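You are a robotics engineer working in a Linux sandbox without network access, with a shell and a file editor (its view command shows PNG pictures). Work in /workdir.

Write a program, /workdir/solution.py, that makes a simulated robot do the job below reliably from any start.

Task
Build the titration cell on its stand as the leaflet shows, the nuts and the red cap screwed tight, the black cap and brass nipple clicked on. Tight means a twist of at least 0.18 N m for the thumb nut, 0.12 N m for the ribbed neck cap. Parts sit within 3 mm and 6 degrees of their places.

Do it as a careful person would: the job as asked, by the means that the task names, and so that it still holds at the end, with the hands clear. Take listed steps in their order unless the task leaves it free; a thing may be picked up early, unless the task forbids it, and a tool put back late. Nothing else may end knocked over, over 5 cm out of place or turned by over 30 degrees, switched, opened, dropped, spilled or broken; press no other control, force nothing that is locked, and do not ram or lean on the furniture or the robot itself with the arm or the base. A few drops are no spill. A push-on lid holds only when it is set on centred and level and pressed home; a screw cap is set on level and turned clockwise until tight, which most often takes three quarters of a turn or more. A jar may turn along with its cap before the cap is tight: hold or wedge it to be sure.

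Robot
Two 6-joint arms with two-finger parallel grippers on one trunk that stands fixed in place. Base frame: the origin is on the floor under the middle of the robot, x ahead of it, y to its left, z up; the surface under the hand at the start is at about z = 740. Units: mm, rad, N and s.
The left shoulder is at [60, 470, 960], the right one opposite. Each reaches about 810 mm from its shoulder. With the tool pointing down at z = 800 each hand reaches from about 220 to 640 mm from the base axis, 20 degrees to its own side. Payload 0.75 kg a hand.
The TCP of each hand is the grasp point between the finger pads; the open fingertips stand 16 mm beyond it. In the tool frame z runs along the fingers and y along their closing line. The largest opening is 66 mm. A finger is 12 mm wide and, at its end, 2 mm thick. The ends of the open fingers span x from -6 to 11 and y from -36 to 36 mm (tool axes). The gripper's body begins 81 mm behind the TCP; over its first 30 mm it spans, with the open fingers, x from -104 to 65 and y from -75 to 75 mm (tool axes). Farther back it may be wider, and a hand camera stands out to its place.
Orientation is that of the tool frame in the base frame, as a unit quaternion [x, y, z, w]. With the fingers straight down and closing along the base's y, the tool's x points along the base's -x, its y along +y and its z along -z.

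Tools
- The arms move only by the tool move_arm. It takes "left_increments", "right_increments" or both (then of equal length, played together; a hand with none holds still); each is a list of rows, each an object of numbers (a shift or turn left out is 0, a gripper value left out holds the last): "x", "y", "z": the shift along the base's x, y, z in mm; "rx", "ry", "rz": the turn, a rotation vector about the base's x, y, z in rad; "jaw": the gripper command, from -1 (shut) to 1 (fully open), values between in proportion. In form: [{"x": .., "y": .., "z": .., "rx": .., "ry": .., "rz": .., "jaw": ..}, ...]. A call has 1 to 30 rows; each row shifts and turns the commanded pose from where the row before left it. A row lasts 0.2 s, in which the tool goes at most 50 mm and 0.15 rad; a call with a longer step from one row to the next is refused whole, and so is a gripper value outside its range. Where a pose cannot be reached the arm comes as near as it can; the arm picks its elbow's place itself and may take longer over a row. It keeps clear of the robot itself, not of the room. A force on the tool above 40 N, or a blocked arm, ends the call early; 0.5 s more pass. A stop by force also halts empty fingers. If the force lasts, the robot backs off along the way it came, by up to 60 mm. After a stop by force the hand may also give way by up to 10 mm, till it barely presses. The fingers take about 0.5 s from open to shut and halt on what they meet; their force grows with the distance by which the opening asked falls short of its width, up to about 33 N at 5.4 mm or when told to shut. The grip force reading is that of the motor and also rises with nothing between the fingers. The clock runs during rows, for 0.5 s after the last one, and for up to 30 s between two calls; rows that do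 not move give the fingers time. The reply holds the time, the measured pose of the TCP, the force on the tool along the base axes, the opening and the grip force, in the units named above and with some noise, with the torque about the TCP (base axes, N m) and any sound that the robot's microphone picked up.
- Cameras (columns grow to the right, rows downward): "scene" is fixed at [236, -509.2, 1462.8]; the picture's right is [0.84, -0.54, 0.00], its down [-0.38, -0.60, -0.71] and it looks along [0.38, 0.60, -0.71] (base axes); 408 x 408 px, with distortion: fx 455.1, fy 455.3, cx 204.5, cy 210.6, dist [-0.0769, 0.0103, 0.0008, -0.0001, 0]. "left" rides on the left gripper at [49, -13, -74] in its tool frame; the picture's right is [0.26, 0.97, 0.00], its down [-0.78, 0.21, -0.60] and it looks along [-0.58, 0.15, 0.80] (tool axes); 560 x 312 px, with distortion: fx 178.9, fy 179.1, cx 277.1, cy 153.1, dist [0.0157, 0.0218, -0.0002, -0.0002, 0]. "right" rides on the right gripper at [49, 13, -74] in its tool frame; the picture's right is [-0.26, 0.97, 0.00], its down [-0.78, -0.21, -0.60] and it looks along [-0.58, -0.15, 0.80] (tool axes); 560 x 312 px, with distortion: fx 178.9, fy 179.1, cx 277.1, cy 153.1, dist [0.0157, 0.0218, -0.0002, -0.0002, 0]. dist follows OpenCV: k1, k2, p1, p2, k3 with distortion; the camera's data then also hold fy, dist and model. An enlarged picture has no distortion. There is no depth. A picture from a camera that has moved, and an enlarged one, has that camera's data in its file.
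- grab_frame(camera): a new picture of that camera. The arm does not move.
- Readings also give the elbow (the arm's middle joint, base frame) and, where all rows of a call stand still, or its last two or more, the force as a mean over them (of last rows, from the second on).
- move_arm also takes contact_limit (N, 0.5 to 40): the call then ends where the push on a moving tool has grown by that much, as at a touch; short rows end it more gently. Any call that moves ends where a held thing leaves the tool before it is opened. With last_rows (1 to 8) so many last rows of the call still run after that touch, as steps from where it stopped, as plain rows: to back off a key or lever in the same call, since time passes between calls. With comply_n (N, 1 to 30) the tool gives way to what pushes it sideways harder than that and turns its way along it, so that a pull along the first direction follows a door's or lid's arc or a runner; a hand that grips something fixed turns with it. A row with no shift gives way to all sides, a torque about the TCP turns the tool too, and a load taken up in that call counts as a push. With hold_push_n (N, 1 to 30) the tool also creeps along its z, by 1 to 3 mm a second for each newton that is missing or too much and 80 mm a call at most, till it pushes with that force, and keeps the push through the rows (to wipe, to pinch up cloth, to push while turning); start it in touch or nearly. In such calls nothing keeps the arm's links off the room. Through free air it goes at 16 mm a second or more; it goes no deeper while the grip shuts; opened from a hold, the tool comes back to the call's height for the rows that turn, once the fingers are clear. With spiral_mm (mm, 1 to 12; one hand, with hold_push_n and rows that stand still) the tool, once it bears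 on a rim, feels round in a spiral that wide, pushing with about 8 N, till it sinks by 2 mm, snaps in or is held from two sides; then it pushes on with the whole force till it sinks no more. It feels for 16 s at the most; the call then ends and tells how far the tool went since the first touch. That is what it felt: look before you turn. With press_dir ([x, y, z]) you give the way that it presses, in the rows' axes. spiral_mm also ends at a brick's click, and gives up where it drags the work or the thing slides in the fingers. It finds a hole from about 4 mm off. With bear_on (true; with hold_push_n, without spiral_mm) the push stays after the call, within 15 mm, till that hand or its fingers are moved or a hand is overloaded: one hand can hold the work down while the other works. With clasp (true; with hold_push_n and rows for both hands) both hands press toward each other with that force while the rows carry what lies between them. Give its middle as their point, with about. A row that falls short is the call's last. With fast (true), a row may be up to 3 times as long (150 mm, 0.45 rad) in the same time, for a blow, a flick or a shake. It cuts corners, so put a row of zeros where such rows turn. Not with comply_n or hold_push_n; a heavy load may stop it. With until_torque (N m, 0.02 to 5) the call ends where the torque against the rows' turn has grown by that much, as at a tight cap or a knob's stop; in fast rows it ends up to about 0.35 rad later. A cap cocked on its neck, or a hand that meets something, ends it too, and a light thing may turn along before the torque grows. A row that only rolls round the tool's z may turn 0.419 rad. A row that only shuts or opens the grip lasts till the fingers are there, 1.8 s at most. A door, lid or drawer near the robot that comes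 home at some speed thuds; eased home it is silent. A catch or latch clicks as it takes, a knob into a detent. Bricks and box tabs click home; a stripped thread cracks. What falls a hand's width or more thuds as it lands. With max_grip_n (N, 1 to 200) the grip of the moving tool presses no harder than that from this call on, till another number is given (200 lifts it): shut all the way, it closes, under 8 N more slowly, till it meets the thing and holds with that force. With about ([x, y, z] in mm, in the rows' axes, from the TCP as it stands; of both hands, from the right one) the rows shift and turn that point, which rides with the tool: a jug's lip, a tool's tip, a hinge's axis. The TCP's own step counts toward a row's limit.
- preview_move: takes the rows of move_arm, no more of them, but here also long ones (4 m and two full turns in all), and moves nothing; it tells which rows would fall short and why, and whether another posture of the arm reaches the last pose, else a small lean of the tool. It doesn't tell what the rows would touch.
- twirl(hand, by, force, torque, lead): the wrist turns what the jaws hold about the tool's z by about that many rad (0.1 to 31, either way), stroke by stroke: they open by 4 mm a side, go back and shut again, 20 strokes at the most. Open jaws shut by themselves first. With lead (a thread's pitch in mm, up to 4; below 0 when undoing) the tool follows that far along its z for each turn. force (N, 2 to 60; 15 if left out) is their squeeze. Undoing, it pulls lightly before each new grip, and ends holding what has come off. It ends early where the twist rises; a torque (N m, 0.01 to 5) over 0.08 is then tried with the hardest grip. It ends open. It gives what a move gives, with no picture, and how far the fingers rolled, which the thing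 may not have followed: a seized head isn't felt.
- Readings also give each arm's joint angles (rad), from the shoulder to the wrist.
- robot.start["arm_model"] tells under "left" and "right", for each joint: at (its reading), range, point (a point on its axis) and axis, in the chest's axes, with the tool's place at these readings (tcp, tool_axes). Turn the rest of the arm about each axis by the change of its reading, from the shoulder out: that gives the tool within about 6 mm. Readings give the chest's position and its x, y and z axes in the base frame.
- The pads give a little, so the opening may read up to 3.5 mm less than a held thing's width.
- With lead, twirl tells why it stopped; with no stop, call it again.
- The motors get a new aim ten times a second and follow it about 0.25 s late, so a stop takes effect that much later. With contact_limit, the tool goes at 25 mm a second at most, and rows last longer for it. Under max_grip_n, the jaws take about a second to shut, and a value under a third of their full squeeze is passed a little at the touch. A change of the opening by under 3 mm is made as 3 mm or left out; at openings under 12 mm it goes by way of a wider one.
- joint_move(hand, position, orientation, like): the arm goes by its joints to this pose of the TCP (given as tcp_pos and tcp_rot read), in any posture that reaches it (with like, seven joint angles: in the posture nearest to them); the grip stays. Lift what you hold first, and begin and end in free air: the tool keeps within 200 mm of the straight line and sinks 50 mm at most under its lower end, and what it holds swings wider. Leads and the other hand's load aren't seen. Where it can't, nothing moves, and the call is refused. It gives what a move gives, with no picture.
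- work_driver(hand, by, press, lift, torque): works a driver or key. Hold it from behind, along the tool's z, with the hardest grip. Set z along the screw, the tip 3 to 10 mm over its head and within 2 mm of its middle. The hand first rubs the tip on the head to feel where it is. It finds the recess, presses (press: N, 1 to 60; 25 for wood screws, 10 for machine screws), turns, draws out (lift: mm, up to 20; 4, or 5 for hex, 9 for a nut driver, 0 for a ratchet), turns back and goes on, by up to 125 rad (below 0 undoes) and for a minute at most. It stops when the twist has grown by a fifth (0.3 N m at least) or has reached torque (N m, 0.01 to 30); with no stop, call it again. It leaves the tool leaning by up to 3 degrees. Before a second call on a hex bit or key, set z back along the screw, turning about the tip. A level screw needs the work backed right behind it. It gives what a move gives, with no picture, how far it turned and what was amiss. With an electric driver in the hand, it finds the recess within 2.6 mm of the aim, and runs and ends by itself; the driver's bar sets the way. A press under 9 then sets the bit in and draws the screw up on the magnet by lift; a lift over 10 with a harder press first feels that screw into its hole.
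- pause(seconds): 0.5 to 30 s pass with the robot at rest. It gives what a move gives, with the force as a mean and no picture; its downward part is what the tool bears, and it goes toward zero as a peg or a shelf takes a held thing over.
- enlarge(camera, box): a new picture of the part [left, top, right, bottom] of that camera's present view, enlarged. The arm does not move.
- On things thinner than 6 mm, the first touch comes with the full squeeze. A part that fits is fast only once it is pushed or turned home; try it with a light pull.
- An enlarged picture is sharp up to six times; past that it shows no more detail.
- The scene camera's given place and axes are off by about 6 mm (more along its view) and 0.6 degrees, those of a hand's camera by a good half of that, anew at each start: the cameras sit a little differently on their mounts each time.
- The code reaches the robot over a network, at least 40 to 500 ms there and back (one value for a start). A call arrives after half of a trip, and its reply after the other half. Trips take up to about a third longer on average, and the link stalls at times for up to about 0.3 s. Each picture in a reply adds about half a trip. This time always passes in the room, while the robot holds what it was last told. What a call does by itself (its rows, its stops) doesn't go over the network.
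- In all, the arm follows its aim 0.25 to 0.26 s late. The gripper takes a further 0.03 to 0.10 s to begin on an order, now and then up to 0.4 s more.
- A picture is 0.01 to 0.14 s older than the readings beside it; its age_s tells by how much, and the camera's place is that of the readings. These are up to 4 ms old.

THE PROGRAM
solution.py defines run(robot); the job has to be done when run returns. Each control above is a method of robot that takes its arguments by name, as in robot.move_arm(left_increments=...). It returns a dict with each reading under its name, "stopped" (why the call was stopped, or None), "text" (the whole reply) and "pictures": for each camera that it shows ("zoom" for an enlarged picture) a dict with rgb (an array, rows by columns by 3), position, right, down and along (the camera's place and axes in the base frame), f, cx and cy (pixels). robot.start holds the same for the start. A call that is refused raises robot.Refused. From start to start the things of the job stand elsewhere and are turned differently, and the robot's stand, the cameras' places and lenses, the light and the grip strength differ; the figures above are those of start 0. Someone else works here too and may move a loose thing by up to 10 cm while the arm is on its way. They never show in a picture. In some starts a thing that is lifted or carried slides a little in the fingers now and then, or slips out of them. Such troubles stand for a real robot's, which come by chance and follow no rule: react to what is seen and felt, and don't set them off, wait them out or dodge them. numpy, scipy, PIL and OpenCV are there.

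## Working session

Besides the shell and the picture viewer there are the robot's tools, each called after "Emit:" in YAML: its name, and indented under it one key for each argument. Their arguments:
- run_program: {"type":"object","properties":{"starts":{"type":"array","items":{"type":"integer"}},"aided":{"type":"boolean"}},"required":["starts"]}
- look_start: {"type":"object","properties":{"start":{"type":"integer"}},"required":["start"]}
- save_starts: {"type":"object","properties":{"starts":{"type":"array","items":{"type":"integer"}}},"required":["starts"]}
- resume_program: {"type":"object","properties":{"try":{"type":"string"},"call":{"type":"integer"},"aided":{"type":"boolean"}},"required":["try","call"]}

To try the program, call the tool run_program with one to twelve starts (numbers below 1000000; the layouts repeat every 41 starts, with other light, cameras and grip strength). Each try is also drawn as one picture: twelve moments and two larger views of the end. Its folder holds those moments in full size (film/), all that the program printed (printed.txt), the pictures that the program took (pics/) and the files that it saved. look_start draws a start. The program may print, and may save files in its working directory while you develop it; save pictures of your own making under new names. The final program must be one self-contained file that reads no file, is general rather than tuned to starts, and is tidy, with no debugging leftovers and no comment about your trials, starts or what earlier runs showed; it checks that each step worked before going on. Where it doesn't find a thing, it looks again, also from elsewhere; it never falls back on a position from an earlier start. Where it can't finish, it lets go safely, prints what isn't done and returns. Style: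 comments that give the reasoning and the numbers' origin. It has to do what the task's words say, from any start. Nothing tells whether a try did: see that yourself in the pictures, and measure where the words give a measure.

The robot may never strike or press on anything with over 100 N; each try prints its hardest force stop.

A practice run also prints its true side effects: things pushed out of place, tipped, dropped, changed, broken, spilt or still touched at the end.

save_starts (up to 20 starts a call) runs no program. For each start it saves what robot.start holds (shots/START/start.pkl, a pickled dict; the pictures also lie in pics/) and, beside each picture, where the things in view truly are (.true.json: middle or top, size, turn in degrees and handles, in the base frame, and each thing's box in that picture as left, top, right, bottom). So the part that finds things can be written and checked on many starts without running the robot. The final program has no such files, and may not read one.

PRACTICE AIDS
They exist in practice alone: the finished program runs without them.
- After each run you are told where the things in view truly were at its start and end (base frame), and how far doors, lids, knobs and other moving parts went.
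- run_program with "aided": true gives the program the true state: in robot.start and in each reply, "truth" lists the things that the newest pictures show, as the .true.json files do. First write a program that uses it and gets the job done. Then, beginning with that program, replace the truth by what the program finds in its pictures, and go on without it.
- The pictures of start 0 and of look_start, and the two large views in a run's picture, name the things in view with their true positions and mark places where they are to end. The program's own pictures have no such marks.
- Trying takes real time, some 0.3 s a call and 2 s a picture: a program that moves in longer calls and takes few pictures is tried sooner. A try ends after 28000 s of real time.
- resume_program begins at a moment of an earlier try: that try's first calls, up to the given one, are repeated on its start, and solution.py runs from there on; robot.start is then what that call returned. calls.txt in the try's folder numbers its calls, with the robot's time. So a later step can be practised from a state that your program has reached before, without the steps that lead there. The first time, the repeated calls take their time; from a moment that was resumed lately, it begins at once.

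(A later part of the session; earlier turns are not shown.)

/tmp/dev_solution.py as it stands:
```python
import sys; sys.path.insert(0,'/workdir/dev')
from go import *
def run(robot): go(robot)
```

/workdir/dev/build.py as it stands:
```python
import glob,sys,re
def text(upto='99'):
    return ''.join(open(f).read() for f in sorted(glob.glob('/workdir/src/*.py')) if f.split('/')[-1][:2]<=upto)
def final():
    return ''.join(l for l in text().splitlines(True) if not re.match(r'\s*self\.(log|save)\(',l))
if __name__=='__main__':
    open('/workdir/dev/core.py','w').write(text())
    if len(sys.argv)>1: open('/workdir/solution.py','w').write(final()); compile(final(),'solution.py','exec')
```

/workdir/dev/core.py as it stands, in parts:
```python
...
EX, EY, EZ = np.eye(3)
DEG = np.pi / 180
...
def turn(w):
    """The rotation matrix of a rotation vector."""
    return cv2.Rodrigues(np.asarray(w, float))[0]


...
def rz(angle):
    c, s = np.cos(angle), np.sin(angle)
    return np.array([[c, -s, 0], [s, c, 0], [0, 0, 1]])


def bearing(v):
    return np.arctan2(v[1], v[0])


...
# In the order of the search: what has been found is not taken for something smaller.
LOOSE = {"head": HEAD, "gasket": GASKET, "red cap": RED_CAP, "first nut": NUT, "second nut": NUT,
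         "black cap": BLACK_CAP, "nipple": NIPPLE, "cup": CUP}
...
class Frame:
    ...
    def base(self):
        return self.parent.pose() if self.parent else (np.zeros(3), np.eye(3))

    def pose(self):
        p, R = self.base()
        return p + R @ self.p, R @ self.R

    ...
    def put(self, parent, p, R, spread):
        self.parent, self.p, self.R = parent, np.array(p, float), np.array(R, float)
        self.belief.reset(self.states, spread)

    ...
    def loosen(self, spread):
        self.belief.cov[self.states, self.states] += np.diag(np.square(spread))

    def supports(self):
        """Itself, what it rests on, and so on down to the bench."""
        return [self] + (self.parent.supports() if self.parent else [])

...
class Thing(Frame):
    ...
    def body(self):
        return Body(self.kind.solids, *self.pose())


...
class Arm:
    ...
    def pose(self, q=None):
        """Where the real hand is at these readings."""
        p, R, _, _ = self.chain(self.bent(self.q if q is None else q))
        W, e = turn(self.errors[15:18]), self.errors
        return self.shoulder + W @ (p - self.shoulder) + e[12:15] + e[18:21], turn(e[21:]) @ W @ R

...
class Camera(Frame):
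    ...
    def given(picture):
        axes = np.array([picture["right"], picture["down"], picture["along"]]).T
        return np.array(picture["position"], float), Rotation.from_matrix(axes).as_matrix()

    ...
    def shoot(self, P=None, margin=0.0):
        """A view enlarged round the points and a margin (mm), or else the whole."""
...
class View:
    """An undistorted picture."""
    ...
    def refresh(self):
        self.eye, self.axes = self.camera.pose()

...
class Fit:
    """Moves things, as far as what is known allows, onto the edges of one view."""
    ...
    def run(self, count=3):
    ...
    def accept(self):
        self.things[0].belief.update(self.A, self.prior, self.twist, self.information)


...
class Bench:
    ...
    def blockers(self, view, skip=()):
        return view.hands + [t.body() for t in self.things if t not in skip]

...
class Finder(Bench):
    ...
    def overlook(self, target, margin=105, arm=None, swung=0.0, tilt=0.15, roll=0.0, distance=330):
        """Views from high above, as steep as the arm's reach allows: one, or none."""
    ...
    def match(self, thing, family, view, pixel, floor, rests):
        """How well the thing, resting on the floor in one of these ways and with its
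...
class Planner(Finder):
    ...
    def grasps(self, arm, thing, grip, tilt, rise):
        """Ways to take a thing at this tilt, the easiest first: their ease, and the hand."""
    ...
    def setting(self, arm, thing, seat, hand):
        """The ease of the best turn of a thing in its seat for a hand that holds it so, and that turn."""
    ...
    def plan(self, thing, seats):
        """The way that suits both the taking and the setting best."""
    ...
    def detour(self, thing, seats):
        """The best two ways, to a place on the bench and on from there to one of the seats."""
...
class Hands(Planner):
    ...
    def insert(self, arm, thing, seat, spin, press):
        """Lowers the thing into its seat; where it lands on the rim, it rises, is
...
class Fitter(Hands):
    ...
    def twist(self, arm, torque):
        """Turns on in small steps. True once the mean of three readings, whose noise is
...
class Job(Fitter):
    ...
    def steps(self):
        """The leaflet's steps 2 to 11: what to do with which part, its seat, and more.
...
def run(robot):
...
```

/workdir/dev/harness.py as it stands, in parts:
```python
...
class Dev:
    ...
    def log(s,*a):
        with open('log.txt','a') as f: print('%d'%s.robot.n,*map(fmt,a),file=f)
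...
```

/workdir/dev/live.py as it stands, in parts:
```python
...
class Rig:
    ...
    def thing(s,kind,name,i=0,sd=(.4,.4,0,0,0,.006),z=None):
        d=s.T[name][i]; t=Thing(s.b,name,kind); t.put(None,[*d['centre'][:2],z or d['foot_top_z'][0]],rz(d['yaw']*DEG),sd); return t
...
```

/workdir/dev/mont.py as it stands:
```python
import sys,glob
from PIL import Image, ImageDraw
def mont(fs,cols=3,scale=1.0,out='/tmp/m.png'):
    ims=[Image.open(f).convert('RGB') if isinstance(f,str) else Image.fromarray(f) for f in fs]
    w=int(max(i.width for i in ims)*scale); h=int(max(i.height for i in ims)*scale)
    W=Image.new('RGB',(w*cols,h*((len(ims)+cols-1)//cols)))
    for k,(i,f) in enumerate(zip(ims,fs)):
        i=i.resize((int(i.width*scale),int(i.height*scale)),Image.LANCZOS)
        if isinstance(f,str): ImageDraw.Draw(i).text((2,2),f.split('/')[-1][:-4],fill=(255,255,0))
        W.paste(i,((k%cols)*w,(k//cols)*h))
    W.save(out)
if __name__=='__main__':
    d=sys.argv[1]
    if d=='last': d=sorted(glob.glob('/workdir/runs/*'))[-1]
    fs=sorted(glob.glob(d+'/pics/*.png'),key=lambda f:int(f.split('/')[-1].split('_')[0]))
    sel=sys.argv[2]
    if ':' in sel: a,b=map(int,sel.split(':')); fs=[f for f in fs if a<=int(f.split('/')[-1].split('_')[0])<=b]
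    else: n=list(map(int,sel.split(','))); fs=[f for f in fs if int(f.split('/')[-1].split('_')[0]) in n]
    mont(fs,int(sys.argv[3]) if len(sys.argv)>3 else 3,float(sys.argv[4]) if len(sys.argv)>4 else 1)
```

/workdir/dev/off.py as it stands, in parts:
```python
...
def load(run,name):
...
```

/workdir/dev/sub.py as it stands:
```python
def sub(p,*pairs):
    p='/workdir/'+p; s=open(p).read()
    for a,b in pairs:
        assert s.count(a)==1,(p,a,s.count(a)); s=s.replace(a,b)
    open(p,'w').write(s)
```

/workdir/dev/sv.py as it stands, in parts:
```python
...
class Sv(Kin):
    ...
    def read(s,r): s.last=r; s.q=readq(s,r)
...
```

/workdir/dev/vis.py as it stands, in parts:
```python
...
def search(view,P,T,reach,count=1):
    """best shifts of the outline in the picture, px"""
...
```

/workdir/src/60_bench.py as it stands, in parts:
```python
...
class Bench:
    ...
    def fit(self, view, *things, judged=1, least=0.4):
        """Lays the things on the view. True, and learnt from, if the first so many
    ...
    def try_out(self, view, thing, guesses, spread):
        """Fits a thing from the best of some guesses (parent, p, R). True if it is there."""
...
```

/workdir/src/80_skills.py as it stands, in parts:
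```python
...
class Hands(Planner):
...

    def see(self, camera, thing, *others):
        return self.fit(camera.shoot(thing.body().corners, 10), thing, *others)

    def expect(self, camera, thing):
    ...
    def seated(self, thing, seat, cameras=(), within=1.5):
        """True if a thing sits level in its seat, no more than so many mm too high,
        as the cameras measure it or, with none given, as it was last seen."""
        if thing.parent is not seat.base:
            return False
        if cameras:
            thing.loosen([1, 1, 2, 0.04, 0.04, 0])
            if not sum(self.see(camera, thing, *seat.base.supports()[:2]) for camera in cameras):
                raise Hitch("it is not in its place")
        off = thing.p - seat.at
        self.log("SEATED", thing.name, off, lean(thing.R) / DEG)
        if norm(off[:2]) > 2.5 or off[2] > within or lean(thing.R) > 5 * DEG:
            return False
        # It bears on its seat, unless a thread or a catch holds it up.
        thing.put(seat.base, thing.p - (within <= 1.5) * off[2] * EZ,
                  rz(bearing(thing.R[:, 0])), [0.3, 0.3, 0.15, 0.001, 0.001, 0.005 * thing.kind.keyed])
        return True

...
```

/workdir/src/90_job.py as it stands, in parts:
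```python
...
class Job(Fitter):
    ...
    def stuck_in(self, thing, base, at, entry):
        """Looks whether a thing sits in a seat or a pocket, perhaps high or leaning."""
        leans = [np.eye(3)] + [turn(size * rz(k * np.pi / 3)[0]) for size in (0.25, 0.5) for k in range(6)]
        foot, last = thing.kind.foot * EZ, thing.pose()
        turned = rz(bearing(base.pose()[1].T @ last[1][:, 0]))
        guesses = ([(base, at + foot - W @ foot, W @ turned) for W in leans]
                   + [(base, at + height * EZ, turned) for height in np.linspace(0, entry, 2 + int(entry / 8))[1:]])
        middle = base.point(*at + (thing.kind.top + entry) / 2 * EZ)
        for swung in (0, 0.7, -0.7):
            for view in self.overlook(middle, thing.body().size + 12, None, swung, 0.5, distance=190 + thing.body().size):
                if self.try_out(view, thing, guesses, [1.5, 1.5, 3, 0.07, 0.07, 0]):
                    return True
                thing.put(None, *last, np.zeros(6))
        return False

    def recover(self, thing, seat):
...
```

View /tmp/m.png

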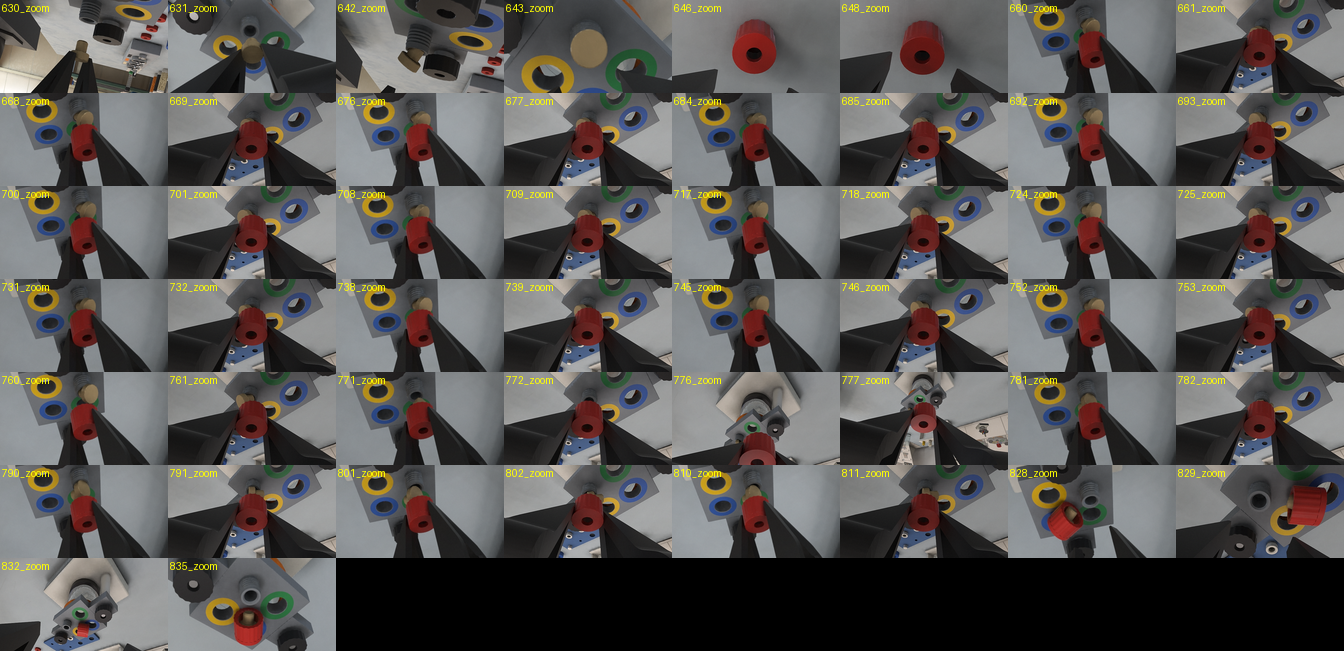

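```bash
cd /workdir; python3 dev/mont.py runs/051_start48 630,631,642,643 2 1.0; sed -n 575,590p runs/051_start48/calls.txt; cat src/60_bench.py src/70_find.py
```

```text
575 1108.6 s enlarge
576 1110.3 s move_arm
577 1111.3 s move_arm
578 1112.4 s move_arm
579 1113.4 s move_arm
580 1114.5 s move_arm
581 1115.5 s move_arm
582 1116.6 s move_arm
583 1117.8 s move_arm
584 1119.1 s move_arm
585 1120.9 s move_arm
586 1121.3 s enlarge
587 1122.1 s enlarge
588 1127.0 s move_arm
589 1132.5 s move_arm
590 1132.8 s enlarge


# ----------------------------------------------------------------------------
# The bench: what stands where, how a hand gets somewhere, where to look from.
# ----------------------------------------------------------------------------

# The play of a part in a pocket or a hole.
SLOT_SPREAD = [0.6, 0.6, 0.2, 0.015, 0.015, 0]


def compose(a, b):
    return a[0] + a[1] @ b[0], a[1] @ b[1]


def inverse(a):
    return -a[0] @ a[1], a[1].T


def raised(pose, height):
    return pose[0] + height * EZ, pose[1]


class Seat:
    """Where a part belongs, on another or (with no base) on the bench, and how far
    above that it comes free. keyed: it may not be turned about the vertical.
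    play: by how much the fingers open there."""

    def __init__(self, base, at, entry, R=np.eye(3), keyed=False, play=8.0):
        self.base, self.at, self.entry, self.R = base, np.array(at, float), entry, R
        self.keyed, self.play = keyed, play

    def pose(self, spin=0.0):
        p, R = self.base.pose() if self.base else (np.zeros(3), np.eye(3))
        return p + R @ self.at, rz(bearing(R[:, 0]) + spin) @ self.R


class Room:
    """What one hand, and what it carries, has to keep clear of. alone: for planning a
    place of work, which the other arm will leave.  berth: more room round all things."""
    # The robot keeps its arms apart, and off its trunk (which ends at x = 160), by
    # their readings; these may be 25 mm off.
    ARMS_APART, TRUNK = 25, 170

    def __init__(self, bench, arm, skip=(), also=(), alone=False, berth=0):
        self.arm, self.berth, self.trunk = arm, berth, self.TRUNK + 15 * alone
        things = [t for t in bench.things if t not in skip]
        self.standing = [t.body() for t in things if not t.rides_on(arm)]
        self.other = [] if alone else arm.other.bodies() + list(also)
        self.cargo = [t.kind.skin @ t.R.T + t.p for t in things if t.parent is arm]

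    def left(self, q, gap=None, far=25.0):
        """The clearance at these joint readings, if it is under `far`."""
        arm, aside = self.arm, EY * (self.arm.gap if gap is None else gap) / 2
        p, R = arm.pose(q)
        P = np.vstack([FINGER_SKIN + aside, FINGER_SKIN * [1, -1, 1] - aside, PALM_SKIN, *self.cargo]) @ R.T + p
        forearm = np.linspace(*arm.chain(arm.bent(q))[3][2:4], 8)
        far = min(far, P[:, 2].min() - TABLE, P[:, 0].min() - self.trunk)
        for bodies, extra in ((self.standing, self.berth), (self.other, self.ARMS_APART)):
            for body in bodies:
                if norm(body.middle - p) < body.size + 280:
                    far = body.clearance(P, far + extra) - extra
                if body.corners[:, 2].max() > forearm[:, 2].min() - 100:
                    far = body.clearance(forearm, far + extra + LINK.radius) - extra - LINK.radius
        return far


class Bench:
    def __init__(self, robot):
        self.robot, self.belief = robot, Belief()
        self.named, self.things = {}, []      # all things, and those whose place is known
        self.left, self.right = self.arms = [Arm(robot, self.belief, side) for side in ("left", "right")]
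        self.left.other, self.right.other = self.right, self.left
        self.scene = Camera(robot, self.belief, "scene", self.arms)
        for arm in self.arms:
            arm.camera = Camera(robot, self.belief, arm.side, self.arms, arm)
            arm.anchor()

    def add(self, name, kind, home=None):
        """A thing in its pocket or hole, or else about the middle of the bench."""
        thing = self.named[name] = Thing(self.belief, name, kind, home)
        thing.put(*((home.base, home.at) if home else (None, (480, 50, TABLE))), np.eye(3), SLOT_SPREAD)
        return thing

    def family(self, thing):
        return [t for t in self.named.values() if t.rides_on(thing)]

    # --- moving ---

    def rest(self, arm):
        """High up at its own side, clear of the other arm's work."""
        return arm.solve(np.array([330, -arm.sign * 330, 1020.0]), tool(arm.sign * 0.5, 0.2))

    def shaft(self, arm, room, q):
        """Ways straight up from a posture, by rising height, that are no tighter than it."""
        ways, start, spare = [[q]], arm.pose(q), room.left(q)
        least = min(max(spare - 2.5, min(spare - 1, -1.5)), 12)
        for height in (30, 60, 100, 150, 210):
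            last = arm.pose(ways[-1][-1])
            # Where the arm is too short to rise straight, the hand draws back as it rises.
            for back in (0, 20, 50):
                goal = last[0] + back * unit(arm.shoulder - last[0]) * [1, 1, 0]
                leg = arm.line(last, (np.r_[goal[:2], start[0][2] + height], start[1]), 12)
                if leg and min(room.left(s) for s in leg) > least:
                    ways.append(ways[-1] + leg)
                    break
            else:
                break
        return ways

    def back_out(self, arm, room):
        """A short move out of a tight place, in the direction that gains the most room."""
        p, R = arm.pose()
        legs = [arm.line((p, R), (p + 25 * unit(way), R), 6)
                for way in itertools.product((0, -1, 1), (0, -1, 1), (1, 0)) if any(way)]
        if any(legs) and room.left(arm.q) < 12:
            arm.follow(max(filter(None, legs), key=lambda leg: np.mean([room.left(q) for q in leg])), learn=0)

    def go(self, arm, goal, jaw=None):
        """Up as far as need be, across with 18 mm to spare, and down to the goal."""
        if goal is None:
            raise Hitch("the %s hand cannot reach its goal" % arm.side)
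        room, best = Room(self, arm), (2.0, None)
        gap = max(arm.gap, jaw or 0)

        def routes():
            yield [arm.q], [], [goal]
            ups, downs = self.shaft(arm, room, arm.q), self.shaft(arm, room, goal)
            pairs = sorted(itertools.product(ups, downs), key=lambda pair: len(pair[0]) + len(pair[1]))
            yield from ((up, [], down) for up, down in pairs[1:])
            yield from ((up, [self.rest(arm)], down) for up, down in pairs)

        for up, via, down in routes():
            stops, spare = [up[-1], *via, down[-1]], 18.0
            across = [q for a, b in zip(stops, stops[1:]) for q in arm.joint_path(a, b, 25)]
            for q in [up[-1], *across[::-1]]:
                spare = room.left(q, gap, spare)
                if spare <= best[0]:
                    break
            else:
                best = spare, (up, across, down)
                if spare >= 18:
                    break
        if best[1] is None:
            self.back_out(arm, room)
            raise Hitch("the %s arm has no free way" % arm.side)
        up, across, down = best[1]
        if len(up) > 1:
            arm.follow(up[1:], learn=0)
        arm.follow(arm.eased(across), jaw=jaw)
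        if len(down) > 1:
            arm.follow(arm.eased(down[-2::-1]))

    def park(self, arm):
        if abs(arm.q - self.rest(arm)).max() > 0.1:
            self.go(arm, self.rest(arm))

    # --- looking ---

    def blockers(self, view, skip=()):
        return view.hands + [t.body() for t in self.things if t not in skip]

    def vantage(self, arm, target, bodies, radius, unlike=(), also=(), near=190):
        """Goes where its camera sees most of the bodies within `radius` of the
        target, from a side unlike the given sight lines. False if nowhere."""
        room, camera, options = Room(self, arm, also=also), arm.camera, []
        jaw = None if arm.held else OPENING
        blockers = [b for b in room.standing + room.other[:5] if norm(b.middle - target) < b.size + 250]
        sight = camera.R @ SIGHT
        for swung, tilt, distance in itertools.product(
                (0, -0.35, 0.35, -0.7, 0.7), (0.2, 0.45, 0.7, 0.9, 1.1), (near, near + 45, near + 100)):
            R = tool(bearing(target - arm.shoulder) + swung, tilt)
            q = arm.solve(target - R @ (camera.p + sight * distance), R)
            if q is not None:
                novelty = min([norm(np.cross(R @ sight, unit(line))) for line in unlike] + [0.9])
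                worth = novelty * np.sin(1.2 * tilt + 0.6) * (near / distance) ** 0.5 - 0.02 * arm.strain(q)
                options.append((worth - 0.03 * abs(q - arm.q).max(), q, target - R @ sight * distance))
        best, best_q = 0.0, None
        for worth, q, eye in sorted(options, key=lambda option: -option[0]):
            if worth > best and room.left(q, jaw) >= 22:
                share = 1.0
                for body in bodies:
                    P, _, N = body.edges(eye, 2 + radius / 10)
                    P = (P + 0.05 * N + 0.8 * unit(eye - P))[norm(P - target) < radius]
                    P = P[~body.hides(eye, P)]
                    count = len(P)
                    for blocker in blockers:
                        P = P[~blocker.hides(eye, P)]
                    share *= (len(P) + 1) / (count + 1)
                if worth * share > best:
                    best, best_q = worth * share, q
        if best_q is not None:
            self.go(arm, best_q, jaw)
        return best_q is not None

    def fit(self, view, *things, judged=1, least=0.4):
        """Lays the things on the view. True, and learnt from, if the first so many
        show edges along at least this share of their outline."""
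        view.refresh()
        fit = Fit(view, things, self.blockers(view, things)).run()
        count = fit.count[:judged]
        good = count.sum() >= 12 and fit.support[:judged] @ count > least * count.sum()
        if good:
            fit.accept()
        return good

    def try_out(self, view, thing, guesses, spread):
        """Fits a thing from the best of some guesses (parent, p, R). True if it is there."""
        def merit(guess):
            thing.put(*guess, spread)
            fit = Fit(view, [thing], self.blockers(view, [thing])).run(2)
            return fit.support[0] * fit.count[0] / (fit.count[0] + 5)

        view.refresh()
        thing.put(*max(guesses, key=merit), spread)
        return self.fit(view, thing, least=0.48)


# ----------------------------------------------------------------------------
# Finding things whose place is not known.
# ----------------------------------------------------------------------------

def lying_spread(kind, R):
    """How well the place of a thing is known that has been found or set down."""
    on_side = abs(R[2, 2]) < 0.7
    return [2.5, 2.5, 0.05 + 0.4 * on_side, 0.03 * on_side, 0.03 * on_side, 0.02 * kind.keyed + 0.1 * on_side]


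class Finder(Bench):
    # A thing in full view shows edges along 0.5 to 0.75 of its outline;
    # laid on some other thing, the outline gets 0.4 at most.
    SURE, LIKELY, MAYBE = 0.6, 0.45, 0.3
    # Points whose views, about 200 by 350 mm each, cover the bench with overlap.
    GRID = [np.array([x, y, TABLE + 10]) for i, y in enumerate((400, 220, 40, -70, -220))
            for x in (380, 520, 660)[::(-1) ** i]]

    def overlook(self, target, margin=105, arm=None, swung=0.0, tilt=0.15, roll=0.0, distance=330):
        """Views from high above, as steep as the arm's reach allows: one, or none."""
        arm = arm or (self.left if target[1] > 0 else self.right)
        camera, tilts = arm.camera, np.r_[np.arange(tilt, 1.0, 0.15), np.arange(tilt, -0.5, -0.15)[1:]]
        with contextlib.suppress(Hitch):
            self.park(arm.other)
            room = Room(self, arm)
            for tilt in tilts:
                R = tool(bearing(target - arm.shoulder) + swung, tilt, roll)
                q = arm.solve(target - R @ (camera.p + camera.R @ SIGHT * distance), R)
                if arm.strain(q) < 4 and room.left(q, OPENING) >= 22:
                    self.go(arm, q, OPENING)
                    return [camera.shoot(target[None], margin)]
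        return []

    def taken(self, kind, pose):
        """True if a thing could not lie there: within another, or where one like it is."""
        surface, middle = kind.skin @ pose[1].T + pose[0], Body(kind.solids, *pose).middle
        return any(t.body().clearance(surface, 0) < -3 or t.kind is kind and norm(t.body().middle - middle) < 15
                   for t in self.things)

    def match(self, thing, family, view, pixel, floor, rests):
        """How well the thing, resting on the floor in one of these ways and with its
        patch near the pixel, can be made to fit: a share of its outline, and the pose."""
        kind, blockers, guesses = thing.kind, self.blockers(view, family), []
        patch, reach = kind.patch[:3], (6 + 0.5 * kind.patch[3]) * view.scale()
        for rest in rests:
            # A turn by one step moves the outline by 7 px, the width of an edge in the maps.
            size = norm((kind.skin - patch) @ rest[:2].T).max() * view.scale()
            turns = int(2 * np.pi * size / 7) if kind.keyed or abs(rest[2, 2]) < 0.9 else 1
            height = floor - ((kind.skin - patch) @ rest[2]).min()
            for R in (rz(2 * np.pi * i / turns) @ rest for i in range(turns)):
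                P, T = view.outline(Body(kind.solids, view.hit(pixel, height) - R @ patch, R), [], -reach)
                for score, shift in view.shifts(P, T, reach, 1) if len(P) > 7 else ():
                    guesses.append((score * len(P) ** 0.5, view.hit(pixel + shift, height) - R @ patch, R))
        best, tried = (0.0, None), []
        for _, p, R in sorted(guesses, key=lambda guess: -guess[0]):
            if len(tried) < 3 and all(abs(R - other).max() > 0.15 for other in tried):
                tried.append(R)
                thing.put(None, p, R, [4, 4, 1, 0.01, 0.01, 0.04])
                fit = Fit(view, family, blockers).run(1)
                whole = sum(len(view.outline(body, [], -np.inf)[0]) for body in fit.bodies)
                found = fit.bodies[0].moved(fit.twist[:6], fit.bodies[0].middle)
                share = fit.support @ fit.count / (fit.count.sum() + 0.4 * (whole - fit.count.sum()))
                pose = np.r_[found.p[:2], p[2]], turn(EZ * fit.twist[5]) @ R
                if share > best[0] and not self.taken(kind, pose):
                    best = share, pose
        return best

    def pick_out(self, thing, family, views, fallen):
        """The best match among the likeliest patches of some views."""
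        kind, best = thing.kind, (0.0, None)
        shelves = [(t.body(), solid) for t in self.things for solid in t.kind.solids
                   if fallen and isinstance(solid, Block) and lean(t.pose()[1]) < 0.1]
        blobs = [(view, *blob) for view in views
                 for blob in view.blobs(kind.colour, kind.patch[3], self.blockers(view, family), shelves)]
        for view, strength, pixel, floor in sorted(blobs, key=lambda blob: -blob[1])[:10 if fallen else 6]:
            m = self.match(thing, family, view, pixel, floor, kind.rests() if fallen else [np.eye(3)])
            self.log("  blob", thing.name, strength, views.index(view), m[0], m[1] and m[1][0], m[1] and lean(m[1][1]) / DEG)
            best = max(best, m, key=lambda match: match[0])
            if best[0] > self.SURE:
                break
        return best

    def find(self, thing, views=(), fallen=False):
        """Looks in the given views, then round its last place and on over the whole
        bench, and then all over again from other sides. What has fallen may lie on
        any of its sides, and on other things."""
        family, last = self.family(thing), np.r_[thing.pose()[0][:2], TABLE + 10]
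        self.things = [t for t in self.things if t not in family]
        points = [last] + sorted(self.GRID, key=lambda point: norm(point - last))
        fresh = ((self.overlook(point, 115, swung=swung, tilt=tilt), sweep)
                 for sweep, (swung, tilt) in enumerate(((0, 0.15), (0.6, 0.45), (-0.6, 0.45))) for point in points)
        best = 0.0, None
        for views, sweep in itertools.chain([(views, 0)], fresh):
            share, pose = self.pick_out(thing, family, views, fallen)
            # A look from nearer tells a true match from a chance one.
            if self.MAYBE < share and (fallen or share < self.SURE):
                body = Body(thing.kind.solids, *pose)
                views = self.overlook(body.middle, body.size + 15, tilt=0.3, distance=200 + body.size)
                share, pose = self.pick_out(thing, family, views, fallen) if views else (share, pose)
            self.log("find", thing.name, share, pose and pose[0])
            # Once the whole bench has shown nothing better, a fainter match will do.
            share, pose = best = max(best, (share, pose), key=lambda match: match[0])
            if share > self.LIKELY - 0.04 * sweep:
                thing.put(None, *pose, lying_spread(thing.kind, pose[1]))
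                self.things += family
                return
        raise Trouble("the %s is nowhere to be seen" % thing.name)

    def calibrate(self, stand):
        """Finds each arm's errors by looking at the stand from unlike postures."""
        stand.loosen([25, 25, 0, 0, 0, 0.06])
        for arm in self.arms:
            seen = 0
            # The first views are fitted far from the truth; they are taken again at the end.
            for tilt, swung, roll in ((0.1, 0, 0), (0.7, -0.4, 0.5), (0.6, 0.4, -0.6), (0.3, 0.3, 1.2),
                                      (0.4, -0.3, -1.2), (0.75, 0, 0), (0.1, 0, 0)):
                for view in self.overlook(stand.point(0, 0, 60), 95, arm, swung, tilt, roll, 290):
                    seen += self.fit(view, stand)
            if seen < 4:
                raise Trouble("the %s hand's camera does not make out the stand" % arm.side)

    def find_leaflet(self):
        """It leans by 30 degrees at the far end of the hands' reach, and only has to
        be kept clear of. Its panels look alike, so the fit is begun at several places."""
        leaflet = self.add("leaflet", LEAFLET)
        guesses = [(None, (720, y, TABLE + 3), ry(30 * DEG)) for y in range(-40, 260, 35)]
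        for tilt, arm in itertools.product((0.9, 0.7, 0.5), self.arms):
            for view in self.overlook(np.array([760, 130, 850.0]), 280, arm, tilt=tilt, distance=480):
                if self.try_out(view, leaflet, guesses, [15, 12, 2, 0.005, 0.01, 0.04]):
                    self.log("leaflet", leaflet.p)
                    self.things.append(leaflet)
                    return

    def survey(self):
        stand = self.add("stand", STAND)
        self.find(stand)
        # Its two long sides are alike but for the label, which faces the worker.
        if stand.R[0, 1] < 0:
            stand.R = stand.R @ rz(np.pi)
        self.calibrate(stand)
        self.find_leaflet()
        tray, rack = self.add("tray", TRAY), self.add("rack", RACK)
        for name, (kind, x, y) in POCKETS.items():
            self.add(name, kind, Seat(tray, (x, y, 4 - kind.foot), 6))
        for name, (kind, x) in HOLES.items():
            self.add(name, kind, Seat(rack, (x, 0, RACK.top), -kind.foot))
        views = [view for point in self.GRID for view in self.overlook(point)]
        for thing in [tray, rack] + [self.add(name, kind) for name, kind in LOOSE.items()]:
            self.find(thing, views)
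```

View /tmp/m.png

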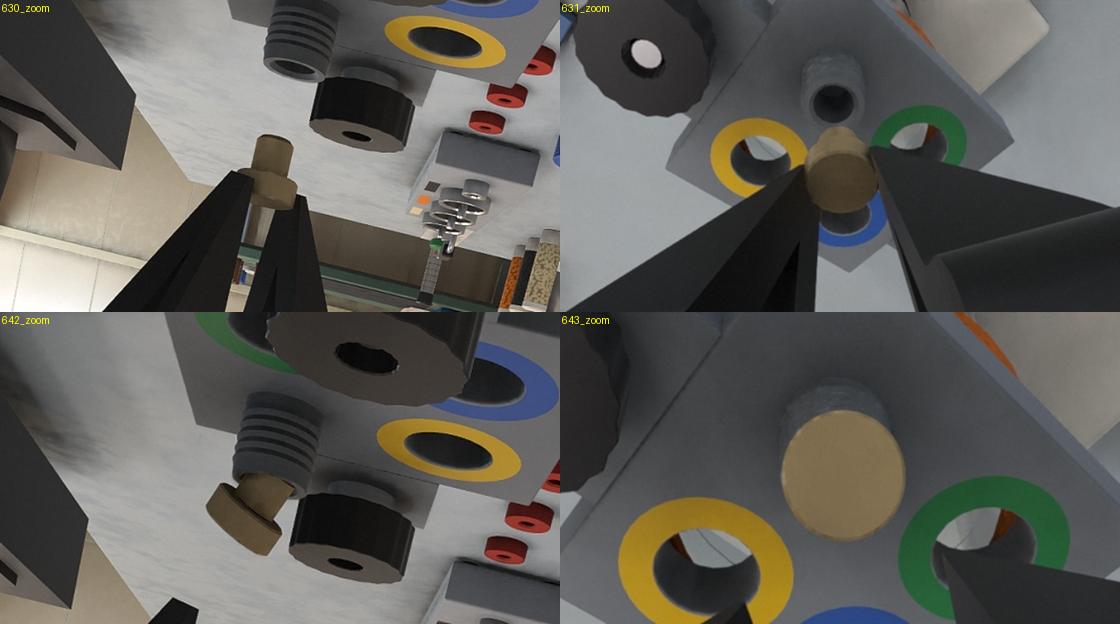

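```bash
cd /workdir; cat > dev/seatstat.py <<'EOF'
import sys,glob,re,collections
T=collections.defaultdict(list)
for d in sorted(glob.glob('/workdir/runs/%s*'%sys.argv[1])):
    L=open(d+'/log.txt').read().splitlines()
    for i,l in enumerate(L):
        m=re.search(r'SEATED (.*?) \[',l)
        if m and m[1]!='bar':
            f=[re.match(r'\S+ (left|right) %s (\S+).*?\[ *(\d+)'%m[1],x) for x in L[i-2:i]]
            if all(f): T[m[1].replace('first ','').replace('second ','').replace('third ','')].append([(float(x[2]),int(x[3])) for x in f])
for k,v in T.items():
    print(k,len(v),'other',sorted(a for a,b in v)[:4],'own',sorted(b for a,b in v)[:4], 'median', sorted(a[0] for a,b in v)[len(v)//2])
EOF
python3 dev/seatstat.py '04[4-7]'; cat dev/harness.py dev/off.py; ls -d runs/*start12 runs/*start53
```

```text
spacer 46 other [(0.5, 100), (0.52, 101), (0.53, 104), (0.56, 98)] own [(0.54, 116), (0.59, 99), (0.62, 151), (0.63, 122)] median 0.62
cup 23 other [(0.53, 289), (0.55, 292), (0.55, 292), (0.56, 293)] own [(0.5, 321), (0.5, 365), (0.55, 382), (0.56, 361)] median 0.61
gasket 23 other [(0.74, 385), (0.75, 387), (0.75, 389), (0.76, 318)] own [(0.72, 198), (0.73, 185), (0.73, 197), (0.74, 166)] median 0.76
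head 20 other [(0.63, 668), (0.68, 481), (0.68, 532), (0.68, 539)] own [(0.67, 473), (0.68, 404), (0.68, 484), (0.68, 485)] median 0.69
nut 65 other [(0.58, 150), (0.59, 148), (0.61, 150), (0.62, 151)] own [(0.62, 149), (0.62, 155), (0.63, 145), (0.63, 145)] median 0.7
septum 20 other [(0.63, 59), (0.71, 75), (0.72, 73), (0.73, 59)] own [(0.3, 62), (0.59, 88), (0.64, 88), (0.65, 87)] median 0.75
red cap 30 other [(0.7, 179), (0.71, 149), (0.72, 116), (0.72, 117)] own [(0.7, 154), (0.7, 158), (0.7, 160), (0.71, 152)] median 0.73
sleeve 54 other [(0.64, 111), (0.64, 135), (0.64, 153), (0.64, 157)] own [(0.0, 0), (0.59, 102), (0.61, 149), (0.63, 85)] median 0.69
generator 18 other [(0.58, 108), (0.64, 119), (0.65, 118), (0.67, 105)] own [(0.7, 107), (0.7, 118), (0.7, 122), (0.71, 120)] median 0.71
indicator 18 other [(0.62, 72), (0.67, 68), (0.68, 69), (0.68, 70)] own [(0.68, 90), (0.68, 94), (0.69, 92), (0.69, 96)] median 0.72
gas inlet 18 other [(0.62, 95), (0.63, 95), (0.66, 94), (0.67, 87)] own [(0.62, 84), (0.62, 88), (0.64, 86), (0.67, 90)] median 0.69
nipple 17 other [(0.68, 120), (0.69, 121), (0.69, 143), (0.7, 119)] own [(0.66, 142), (0.66, 158), (0.67, 141), (0.67, 143)] median 0.71
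black cap 17 other [(0.64, 118), (0.66, 116), (0.66, 117), (0.66, 120)] own [(0.64, 179), (0.65, 171), (0.65, 173), (0.65, 178)] median 0.69
bead tube 17 other [(0.59, 154), (0.6, 167), (0.62, 185), (0.63, 182)] own [(0.53, 175), (0.54, 175), (0.55, 171), (0.56, 176)] median 0.66
stopper 17 other [(0.59, 119), (0.6, 117), (0.61, 119), (0.62, 117)] own [(0.42, 123), (0.48, 106), (0.51, 117), (0.52, 117)] median 0.65
import sys,pickle,os,time
sys.path.insert(0,'/workdir/dev')
import core
from core import *
from kin import Log,truth
np.set_printoptions(precision=1,suppress=True,linewidth=200)
def fmt(a): return '%.2f'%a if isinstance(a,(float,np.floating)) else str(a)
def overlay(view,fit,label):
    sc=1.25; im=cv2.resize(view.image.clip(0,255).astype(np.uint8),None,fx=sc,fy=sc,interpolation=cv2.INTER_CUBIC)
    for (P,T),col in zip(fit.outlines(fit.twist),[(255,0,255)]+[(0,255,0)]*30):
        for u in view.project(P): cv2.circle(im,tuple(np.round(((u+.5)*sc-.5)*16).astype(int)),12,col,-1,cv2.LINE_AA,4)
    cv2.putText(im,label,(3,im.shape[0]-6),0,.5,(255,255,0),1,cv2.LINE_AA); return im
class Dev:
    nfit=0
    def log(s,*a):
        with open('log.txt','a') as f: print('%d'%s.robot.n,*map(fmt,a),file=f)
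    def save(s,name):
        r=s.robot; objs=[s,s.scene,*s.arms,*[a.camera for a in s.arms]]
        for o in objs: o.robot=None
        pickle.dump(s,open('state_%s.pkl'%name,'wb'))
        for o in objs: o.robot=r
        s.log('SAVED',name,'call',r.n)
def restore(path,robot,n=0):
    s=pickle.load(open(path,'rb')); r=Log(robot); r.n=n
    for o in [s,s.scene,*s.arms,*[a.camera for a in s.arms]]: o.robot=r
    for a in s.arms:
        if a.side+'_tcp_pos' in robot.start: a.note(robot.start)
    return s
_run=Fit.run
def run(f,*a,**k):
    t=time.time(); _run(f,*a,**k); r=f.view.camera.robot; Dev.nfit+=1; os.makedirs('fits',exist_ok=True)
    label='%d.%d %s %s %s %s'%(r.n,Dev.nfit,f.view.camera.name,f.things[0].name,' '.join('%.2f'%x for x in f.support[:4]),f.count[:4])
    cv2.imwrite('fits/%04d_%03d.jpg'%(r.n,Dev.nfit),overlay(f.view,f,label)[...,::-1])
    with open('log.txt','a') as o: print(label,'d',f.twist[:3],f.twist[3:6]/DEG,'%.2fs'%(time.time()-t),file=o)
    return f
Fit.run=run

_call=Arm.call
def call(a,name,**k):
    r=_call(a,name,**k)
    if a.aim is not None and not r['stopped']:
        with open('loads.txt','a') as f: print(a.sign,*a.aim.round(5),*a.q.round(5),*r[a.side+'_ft_force'],*r[a.side+'_torque'],file=f)
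    for l in r['text'].split('\n'):
        if not l.startswith(('left_','right_','chest','time_s','left joints','right joints')):
            with open('log.txt','a') as f: print(a.robot.n,'TEXT',l,file=f)
    return r
Arm.call=call
from go import *
class Null:
    start={}; Refused=OSError
def load(run,name):
    os.chdir('/tmp')
    d=glob.glob('/workdir/runs/%s'%run)[0]
    g=restore(d+'/state_%s.pkl'%name,Null())
    kinds={'stand':STAND,'tray':TRAY,'rack':RACK,'leaflet':LEAFLET,**LOOSE,**{k:v[0] for k,v in {**POCKETS,**HOLES}.items()}}
    for k,t in g.named.items(): t.kind=kinds[k]
    homes(g)
    g.log=lambda *a:print(*map(fmt,a))
    return g
import kin
def pic(run,n):
    d='/workdir/runs/'+run; ns=[c[0] for c in kin.load(d) if c[1]=='enlarge']
    fs=sorted(glob.glob(d+'/pics/*_zoom.png'),key=lambda f:int(f.split('/')[-1].split('_')[0]))
    assert len(fs)==len(ns),(len(fs),len(ns))
    return cv2.imread(fs[ns.index(n)])
runs/036_start12
runs/037_start12
runs/043_start12
runs/051_start53
```

```bash
cd /workdir; cat > dev/loose.py <<'EOF'
# views from saved pictures of a run without states
from off import *
import json
class Cam(Frame):
    arms=[]; name='x'
    class robot: n=0
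def view_of(g,f,spread=(12,12,12,.06,.06,.06)):
    j=json.load(open(f+'.json')); j['rgb']=cv2.imread(f+'.png')[...,::-1]
    return View(Cam(g.belief,None,*Camera.given(j),spread),j)
EOF
cat > /tmp/t.py <<'EOF'
import sys; sys.path.insert(0,'/workdir/dev')
from loose import *
for n in (642,643):
    g=load('047_start18','septum'); t=g.named; st=t['stand']; st.put(None,(375,3,740),rz(90*DEG),[.1]*3+[.001]*3)
    v=view_of(g,'/workdir/runs/051_start48/pics/%d_zoom'%n)
    fam=[t[k] for k in('head','first nut','second nut')]
    f=Fit(v,fam,[]).run(); f.accept(); v.refresh(); print(n,'head',f.support,f.count)
    s=t['septum']; seat=[x for x in g.steps() if x[1]=='septum'][0][2]
    s.put(seat.base,seat.at,np.eye(3),[.5,.5,.5,.01,.01,.01]); s.loosen([1,1,2,.04,.04,0])
    f=Fit(v,[s,t['head'],st],g.blockers(v,[s,t['head'],st])).run(); print(' seated',f.support,f.count,f.twist[:3],f.twist[3:6]/DEG)
    foot=s.kind.foot*EZ
    for h in (0,6.6):
      best=[]
      for W in [turn(size * rz(k * np.pi / 3)[0]) for size in (0.25, 0.5) for k in range(6)]:
        s.put(seat.base,seat.at+h*EZ+foot-W@foot,W,[1.5,1.5,3,.07,.07,0]); f=Fit(v,[s],g.blockers(v,[s])).run(2); best.append((round(f.support[0],2),f.count[0]))
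      print(' lean',h,sorted(best)[-3:])
EOF
python3 /tmp/t.py
```

```text
642 head [0.5 0.7 0.7] [504 133 110]
 seated [0.4 0.4 0. ] [ 65 423   4] [-1.1 -0.4 -1.9] [-0.3 -0.5 -0. ]
 lean 0 [(np.float64(0.41), np.int64(86)), (np.float64(0.49), np.int64(35)), (np.float64(0.56), np.int64(44))]
 lean 6.6 [(np.float64(0.39), np.int64(100)), (np.float64(0.44), np.int64(85)), (np.float64(0.55), np.int64(55))]
643 head [0.5 0.4 0. ] [595  55   0]
 seated [0.  0.5 0.7] [  0 597   7] [ 0.   0.  -0.1] [-0.2 -0.  -0. ]
 lean 0 [(np.float64(0.0), np.int64(0)), (np.float64(0.0), np.int64(0)), (np.float64(0.0), np.int64(0))]
 lean 6.6 [(np.float64(0.0), np.int64(0)), (np.float64(0.0), np.int64(0)), (np.float64(0.0), np.int64(0))]
```

```bash
cd /workdir; cat > /tmp/e.py <<'EOF'
import sys; sys.path.insert(0,'/workdir/dev')
from sub import sub
sub('src/80_skills.py',
("""    def see(self, camera, thing, *others):
        return self.fit(camera.shoot(thing.body().corners, 10), thing, *others)
""","""    def see(self, camera, thing, *others, least=0.4):
        return self.fit(camera.shoot(thing.body().corners, 10), thing, *others, least=least)
"""),
("""            if not sum(self.see(camera, thing, *seat.base.supports()[:2]) for camera in cameras):
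""","""            # Seen along its axis, a cocked part looks as if it were seated; so all have to agree.
            if not all(self.see(camera, thing, *seat.base.supports()[:2], least=0.48) for camera in cameras):
"""))
sub('src/60_bench.py',
("""            return fit.support[0] * fit.count[0] / (fit.count[0] + 5)
""","""            # By chance, an outline lies on some edge along about a third of its length.
            return (fit.support[0] - 0.35) * fit.count[0]
"""))
sub('src/90_job.py',
("""        \"\"\"Looks whether a thing sits in a seat or a pocket, perhaps high or leaning.\"\"\"
""","""        \"\"\"Looks whether a thing sits in a seat or a pocket, perhaps high, or cocked in
        its mouth. What one view suggests, the next has to bear out.\"\"\"
"""),
("""        guesses = ([(base, at + foot - W @ foot, W @ turned) for W in leans]
                   + [(base, at + height * EZ, turned) for height in np.linspace(0, entry, 2 + int(entry / 8))[1:]])
""","""        guesses = ([(base, at + (entry - 4) * EZ + foot - W @ foot, W @ turned) for W in leans]
                   + [(base, at + height * EZ, turned) for height in np.arange(0, entry - 4, 6)])
"""),
("""        for swung in (0, 0.7, -0.7):
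            for view in self.overlook(middle, thing.body().size + 12, None, swung, 0.5, distance=190 + thing.body().size):
                if self.try_out(view, thing, guesses, [1.5, 1.5, 3, 0.07, 0.07, 0]):
                    return True
                thing.put(None, *last, np.zeros(6))
        return False
""","""        size, found = thing.body().size, False
        for swung, tilt in ((0, 0.8), (0.7, 0.5), (-0.7, 0.5), (0.3, 0.2)):
            for view in self.overlook(middle, size + 12, None, swung, tilt, distance=190 + size):
                if found and self.fit(view, thing, least=0.48):
                    return True
                found = self.try_out(view, thing, guesses, [1.5, 1.5, 3, 0.07, 0.07, 0])
                if not found:
                    thing.put(None, *last, np.zeros(6))
        return found
"""))
EOF
python3 /tmp/e.py; python3 dev/build.py; ls runs/043_start12/state* runs/037_start12/state* | xargs -n1 basename | tr '\n' ' '
```

```text
state_failed.pkl state_survey.pkl state_bead_tube.pkl state_bead_tube_over.pkl state_black_cap.pkl state_black_cap_over.pkl state_cup.pkl state_cup_over.pkl state_first_nut.pkl state_first_nut_over.pkl state_first_sleeve.pkl state_first_sleeve_over.pkl state_first_spacer.pkl state_first_spacer_over.pkl state_gas_inlet.pkl state_gas_inlet_over.pkl state_gasket.pkl state_gasket_over.pkl state_generator.pkl state_generator_over.pkl state_head.pkl state_head_over.pkl state_indicator.pkl state_indicator_over.pkl state_nipple.pkl state_nipple_over.pkl state_red_cap.pkl state_red_cap_over.pkl state_second_nut.pkl state_second_nut_over.pkl state_second_sleeve.pkl state_second_sleeve_over.pkl state_second_spacer.pkl state_second_spacer_over.pkl state_septum.pkl state_septum_over.pkl state_stand.pkl state_stir_bar.pkl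 state_stopper.pkl state_stopper_over.pkl state_survey.pkl state_third_sleeve.pkl state_third_sleeve_over.pkl 
```

```bash
cd /workdir; cat > /tmp/t.py <<'EOF'
import sys; sys.path.insert(0,'/workdir/dev')
from off import *
g=load('047_start18','indicator'); t=g.named
st,rack=t['stand'],t['rack']; print(st.p,bearing(st.R[:,0])/DEG,rack.p,bearing(rack.R[:,0])/DEG, t['tray'].p)
st.p=np.array([366,3,740.]); st.R=rz(80*DEG); rack.p=np.array([663.5,-138,740.]); rack.R=rz(-90*DEG)
t['tray'].p=np.array([485.5,-186.5,740]); t['tray'].R=rz(-67*DEG)
_,name,seat=[s for s in g.steps() if s[1]=='gas inlet'][0]; th=t[name]; print(th.pose()[0],seat.pose()[0])
for arm in g.arms:
  for tilt in g.TILTS:
    w=g.grasps(arm,th,th.kind.grip,tilt,30-th.kind.foot)
    print(arm.side,round(tilt/DEG),'%.1f'%w[0][0],[ '%.1f'%g.setting(arm,th,seat,h)[0] for e,h in w[:2]])
t0=time.time(); w=g.plan(th,[seat]); print(w.ease,w.arm and w.arm.side); print([(w.ease,w.arm and w.arm.side) for w in g.detour(th,[seat])],time.time()-t0)
EOF
python3 /tmp/t.py
```

```text
[365.1  24.3 740. ] -86.33477859030872 [ 617.1 -124.2  740. ] -102.03611460631615 [ 442.8 -178.3  740. ]
[663.5 -63.  829.7] [378.8 -16.6 882. ]
left 0 -inf ['-inf', '-inf']
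left 10 -inf ['-14.1', '-14.1']
left 20 -inf ['0.5', '0.5']
left 28 -inf ['1.9', '1.9']
left 35 -inf ['1.8', '1.8']
left 41 -inf ['1.4', '1.4']
left 46 -inf ['1.7', '1.7']
left 51 -inf ['0.1', '0.1']
left 57 -inf ['-inf', '-inf']
right 0 -inf ['-inf', '-inf']
right 10 -inf ['1.8', '1.8']
right 20 -inf ['2.2', '2.2']
right 28 -inf ['3.1', '3.1']
right 35 -inf ['4.7', '4.7']
right 41 -inf ['5.1', '5.1']
right 46 2.9 ['5.1', '5.1']
right 51 1.8 ['4.8', '4.8']
right 57 4.1 ['4.6', '4.6']
6.710508344077297 right
[(np.float64(8.003805575842813), 'right'), (np.float64(6.845509425662822), 'right')] 4.722392320632935
```

```bash
cd /workdir; sed -i 's/st.R=rz(80\*DEG)/st.R=rz(-100*DEG)/' /tmp/t.py; python3 /tmp/t.py; tail -12 runs/051_start53/calls.txt
```

```text
[365.1  24.3 740. ] -86.33477859030872 [ 617.1 -124.2  740. ] -102.03611460631615 [ 442.8 -178.3  740. ]
[663.5 -63.  829.7] [353.2  22.6 882. ]
left 0 -inf ['-0.9', '-0.9']
left 10 -inf ['2.7', '2.7']
left 20 -inf ['5.7', '5.7']
left 28 -inf ['6.0', '6.0']
left 35 -inf ['4.9', '4.9']
left 41 -inf ['3.1', '3.1']
left 46 -inf ['3.3', '3.3']
left 51 -inf ['3.9', '3.9']
left 57 -inf ['3.8', '3.8']
right 0 -inf ['-inf', '-inf']
right 10 -inf ['-0.4', '-0.4']
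right 20 -inf ['3.0', '3.0']
right 28 -inf ['2.9', '2.9']
right 35 -inf ['2.6', '2.6']
right 41 -inf ['-1.9', '-1.9']
right 46 2.9 ['-inf', '-inf']
right 51 1.8 ['-inf', '-inf']
right 57 4.1 ['-inf', '-inf']
-25.0 None
[(np.float64(7.218258273360465), 'right'), (np.float64(0.5650390719529238), 'right')] 6.1021692752838135
866 1369.9 s move_arm
867 1370.7 s move_arm
868 1371.6 s move_arm
869 1372.4 s move_arm
870 1373.5 s move_arm
871 1375.2 s move_arm
872 1377.3 s move_arm
873 1377.4 s enlarge
874 1377.8 s enlarge
875 1381.6 s move_arm
876 1383.0 s move_arm
877 1386.8 s move_arm
```

```bash
cd /workdir; cp /tmp/dev_solution.py solution.py; cp /tmp/dev_solution.py dev/stub.py; python3 dev/build.py; nproc
```

```text
2
```

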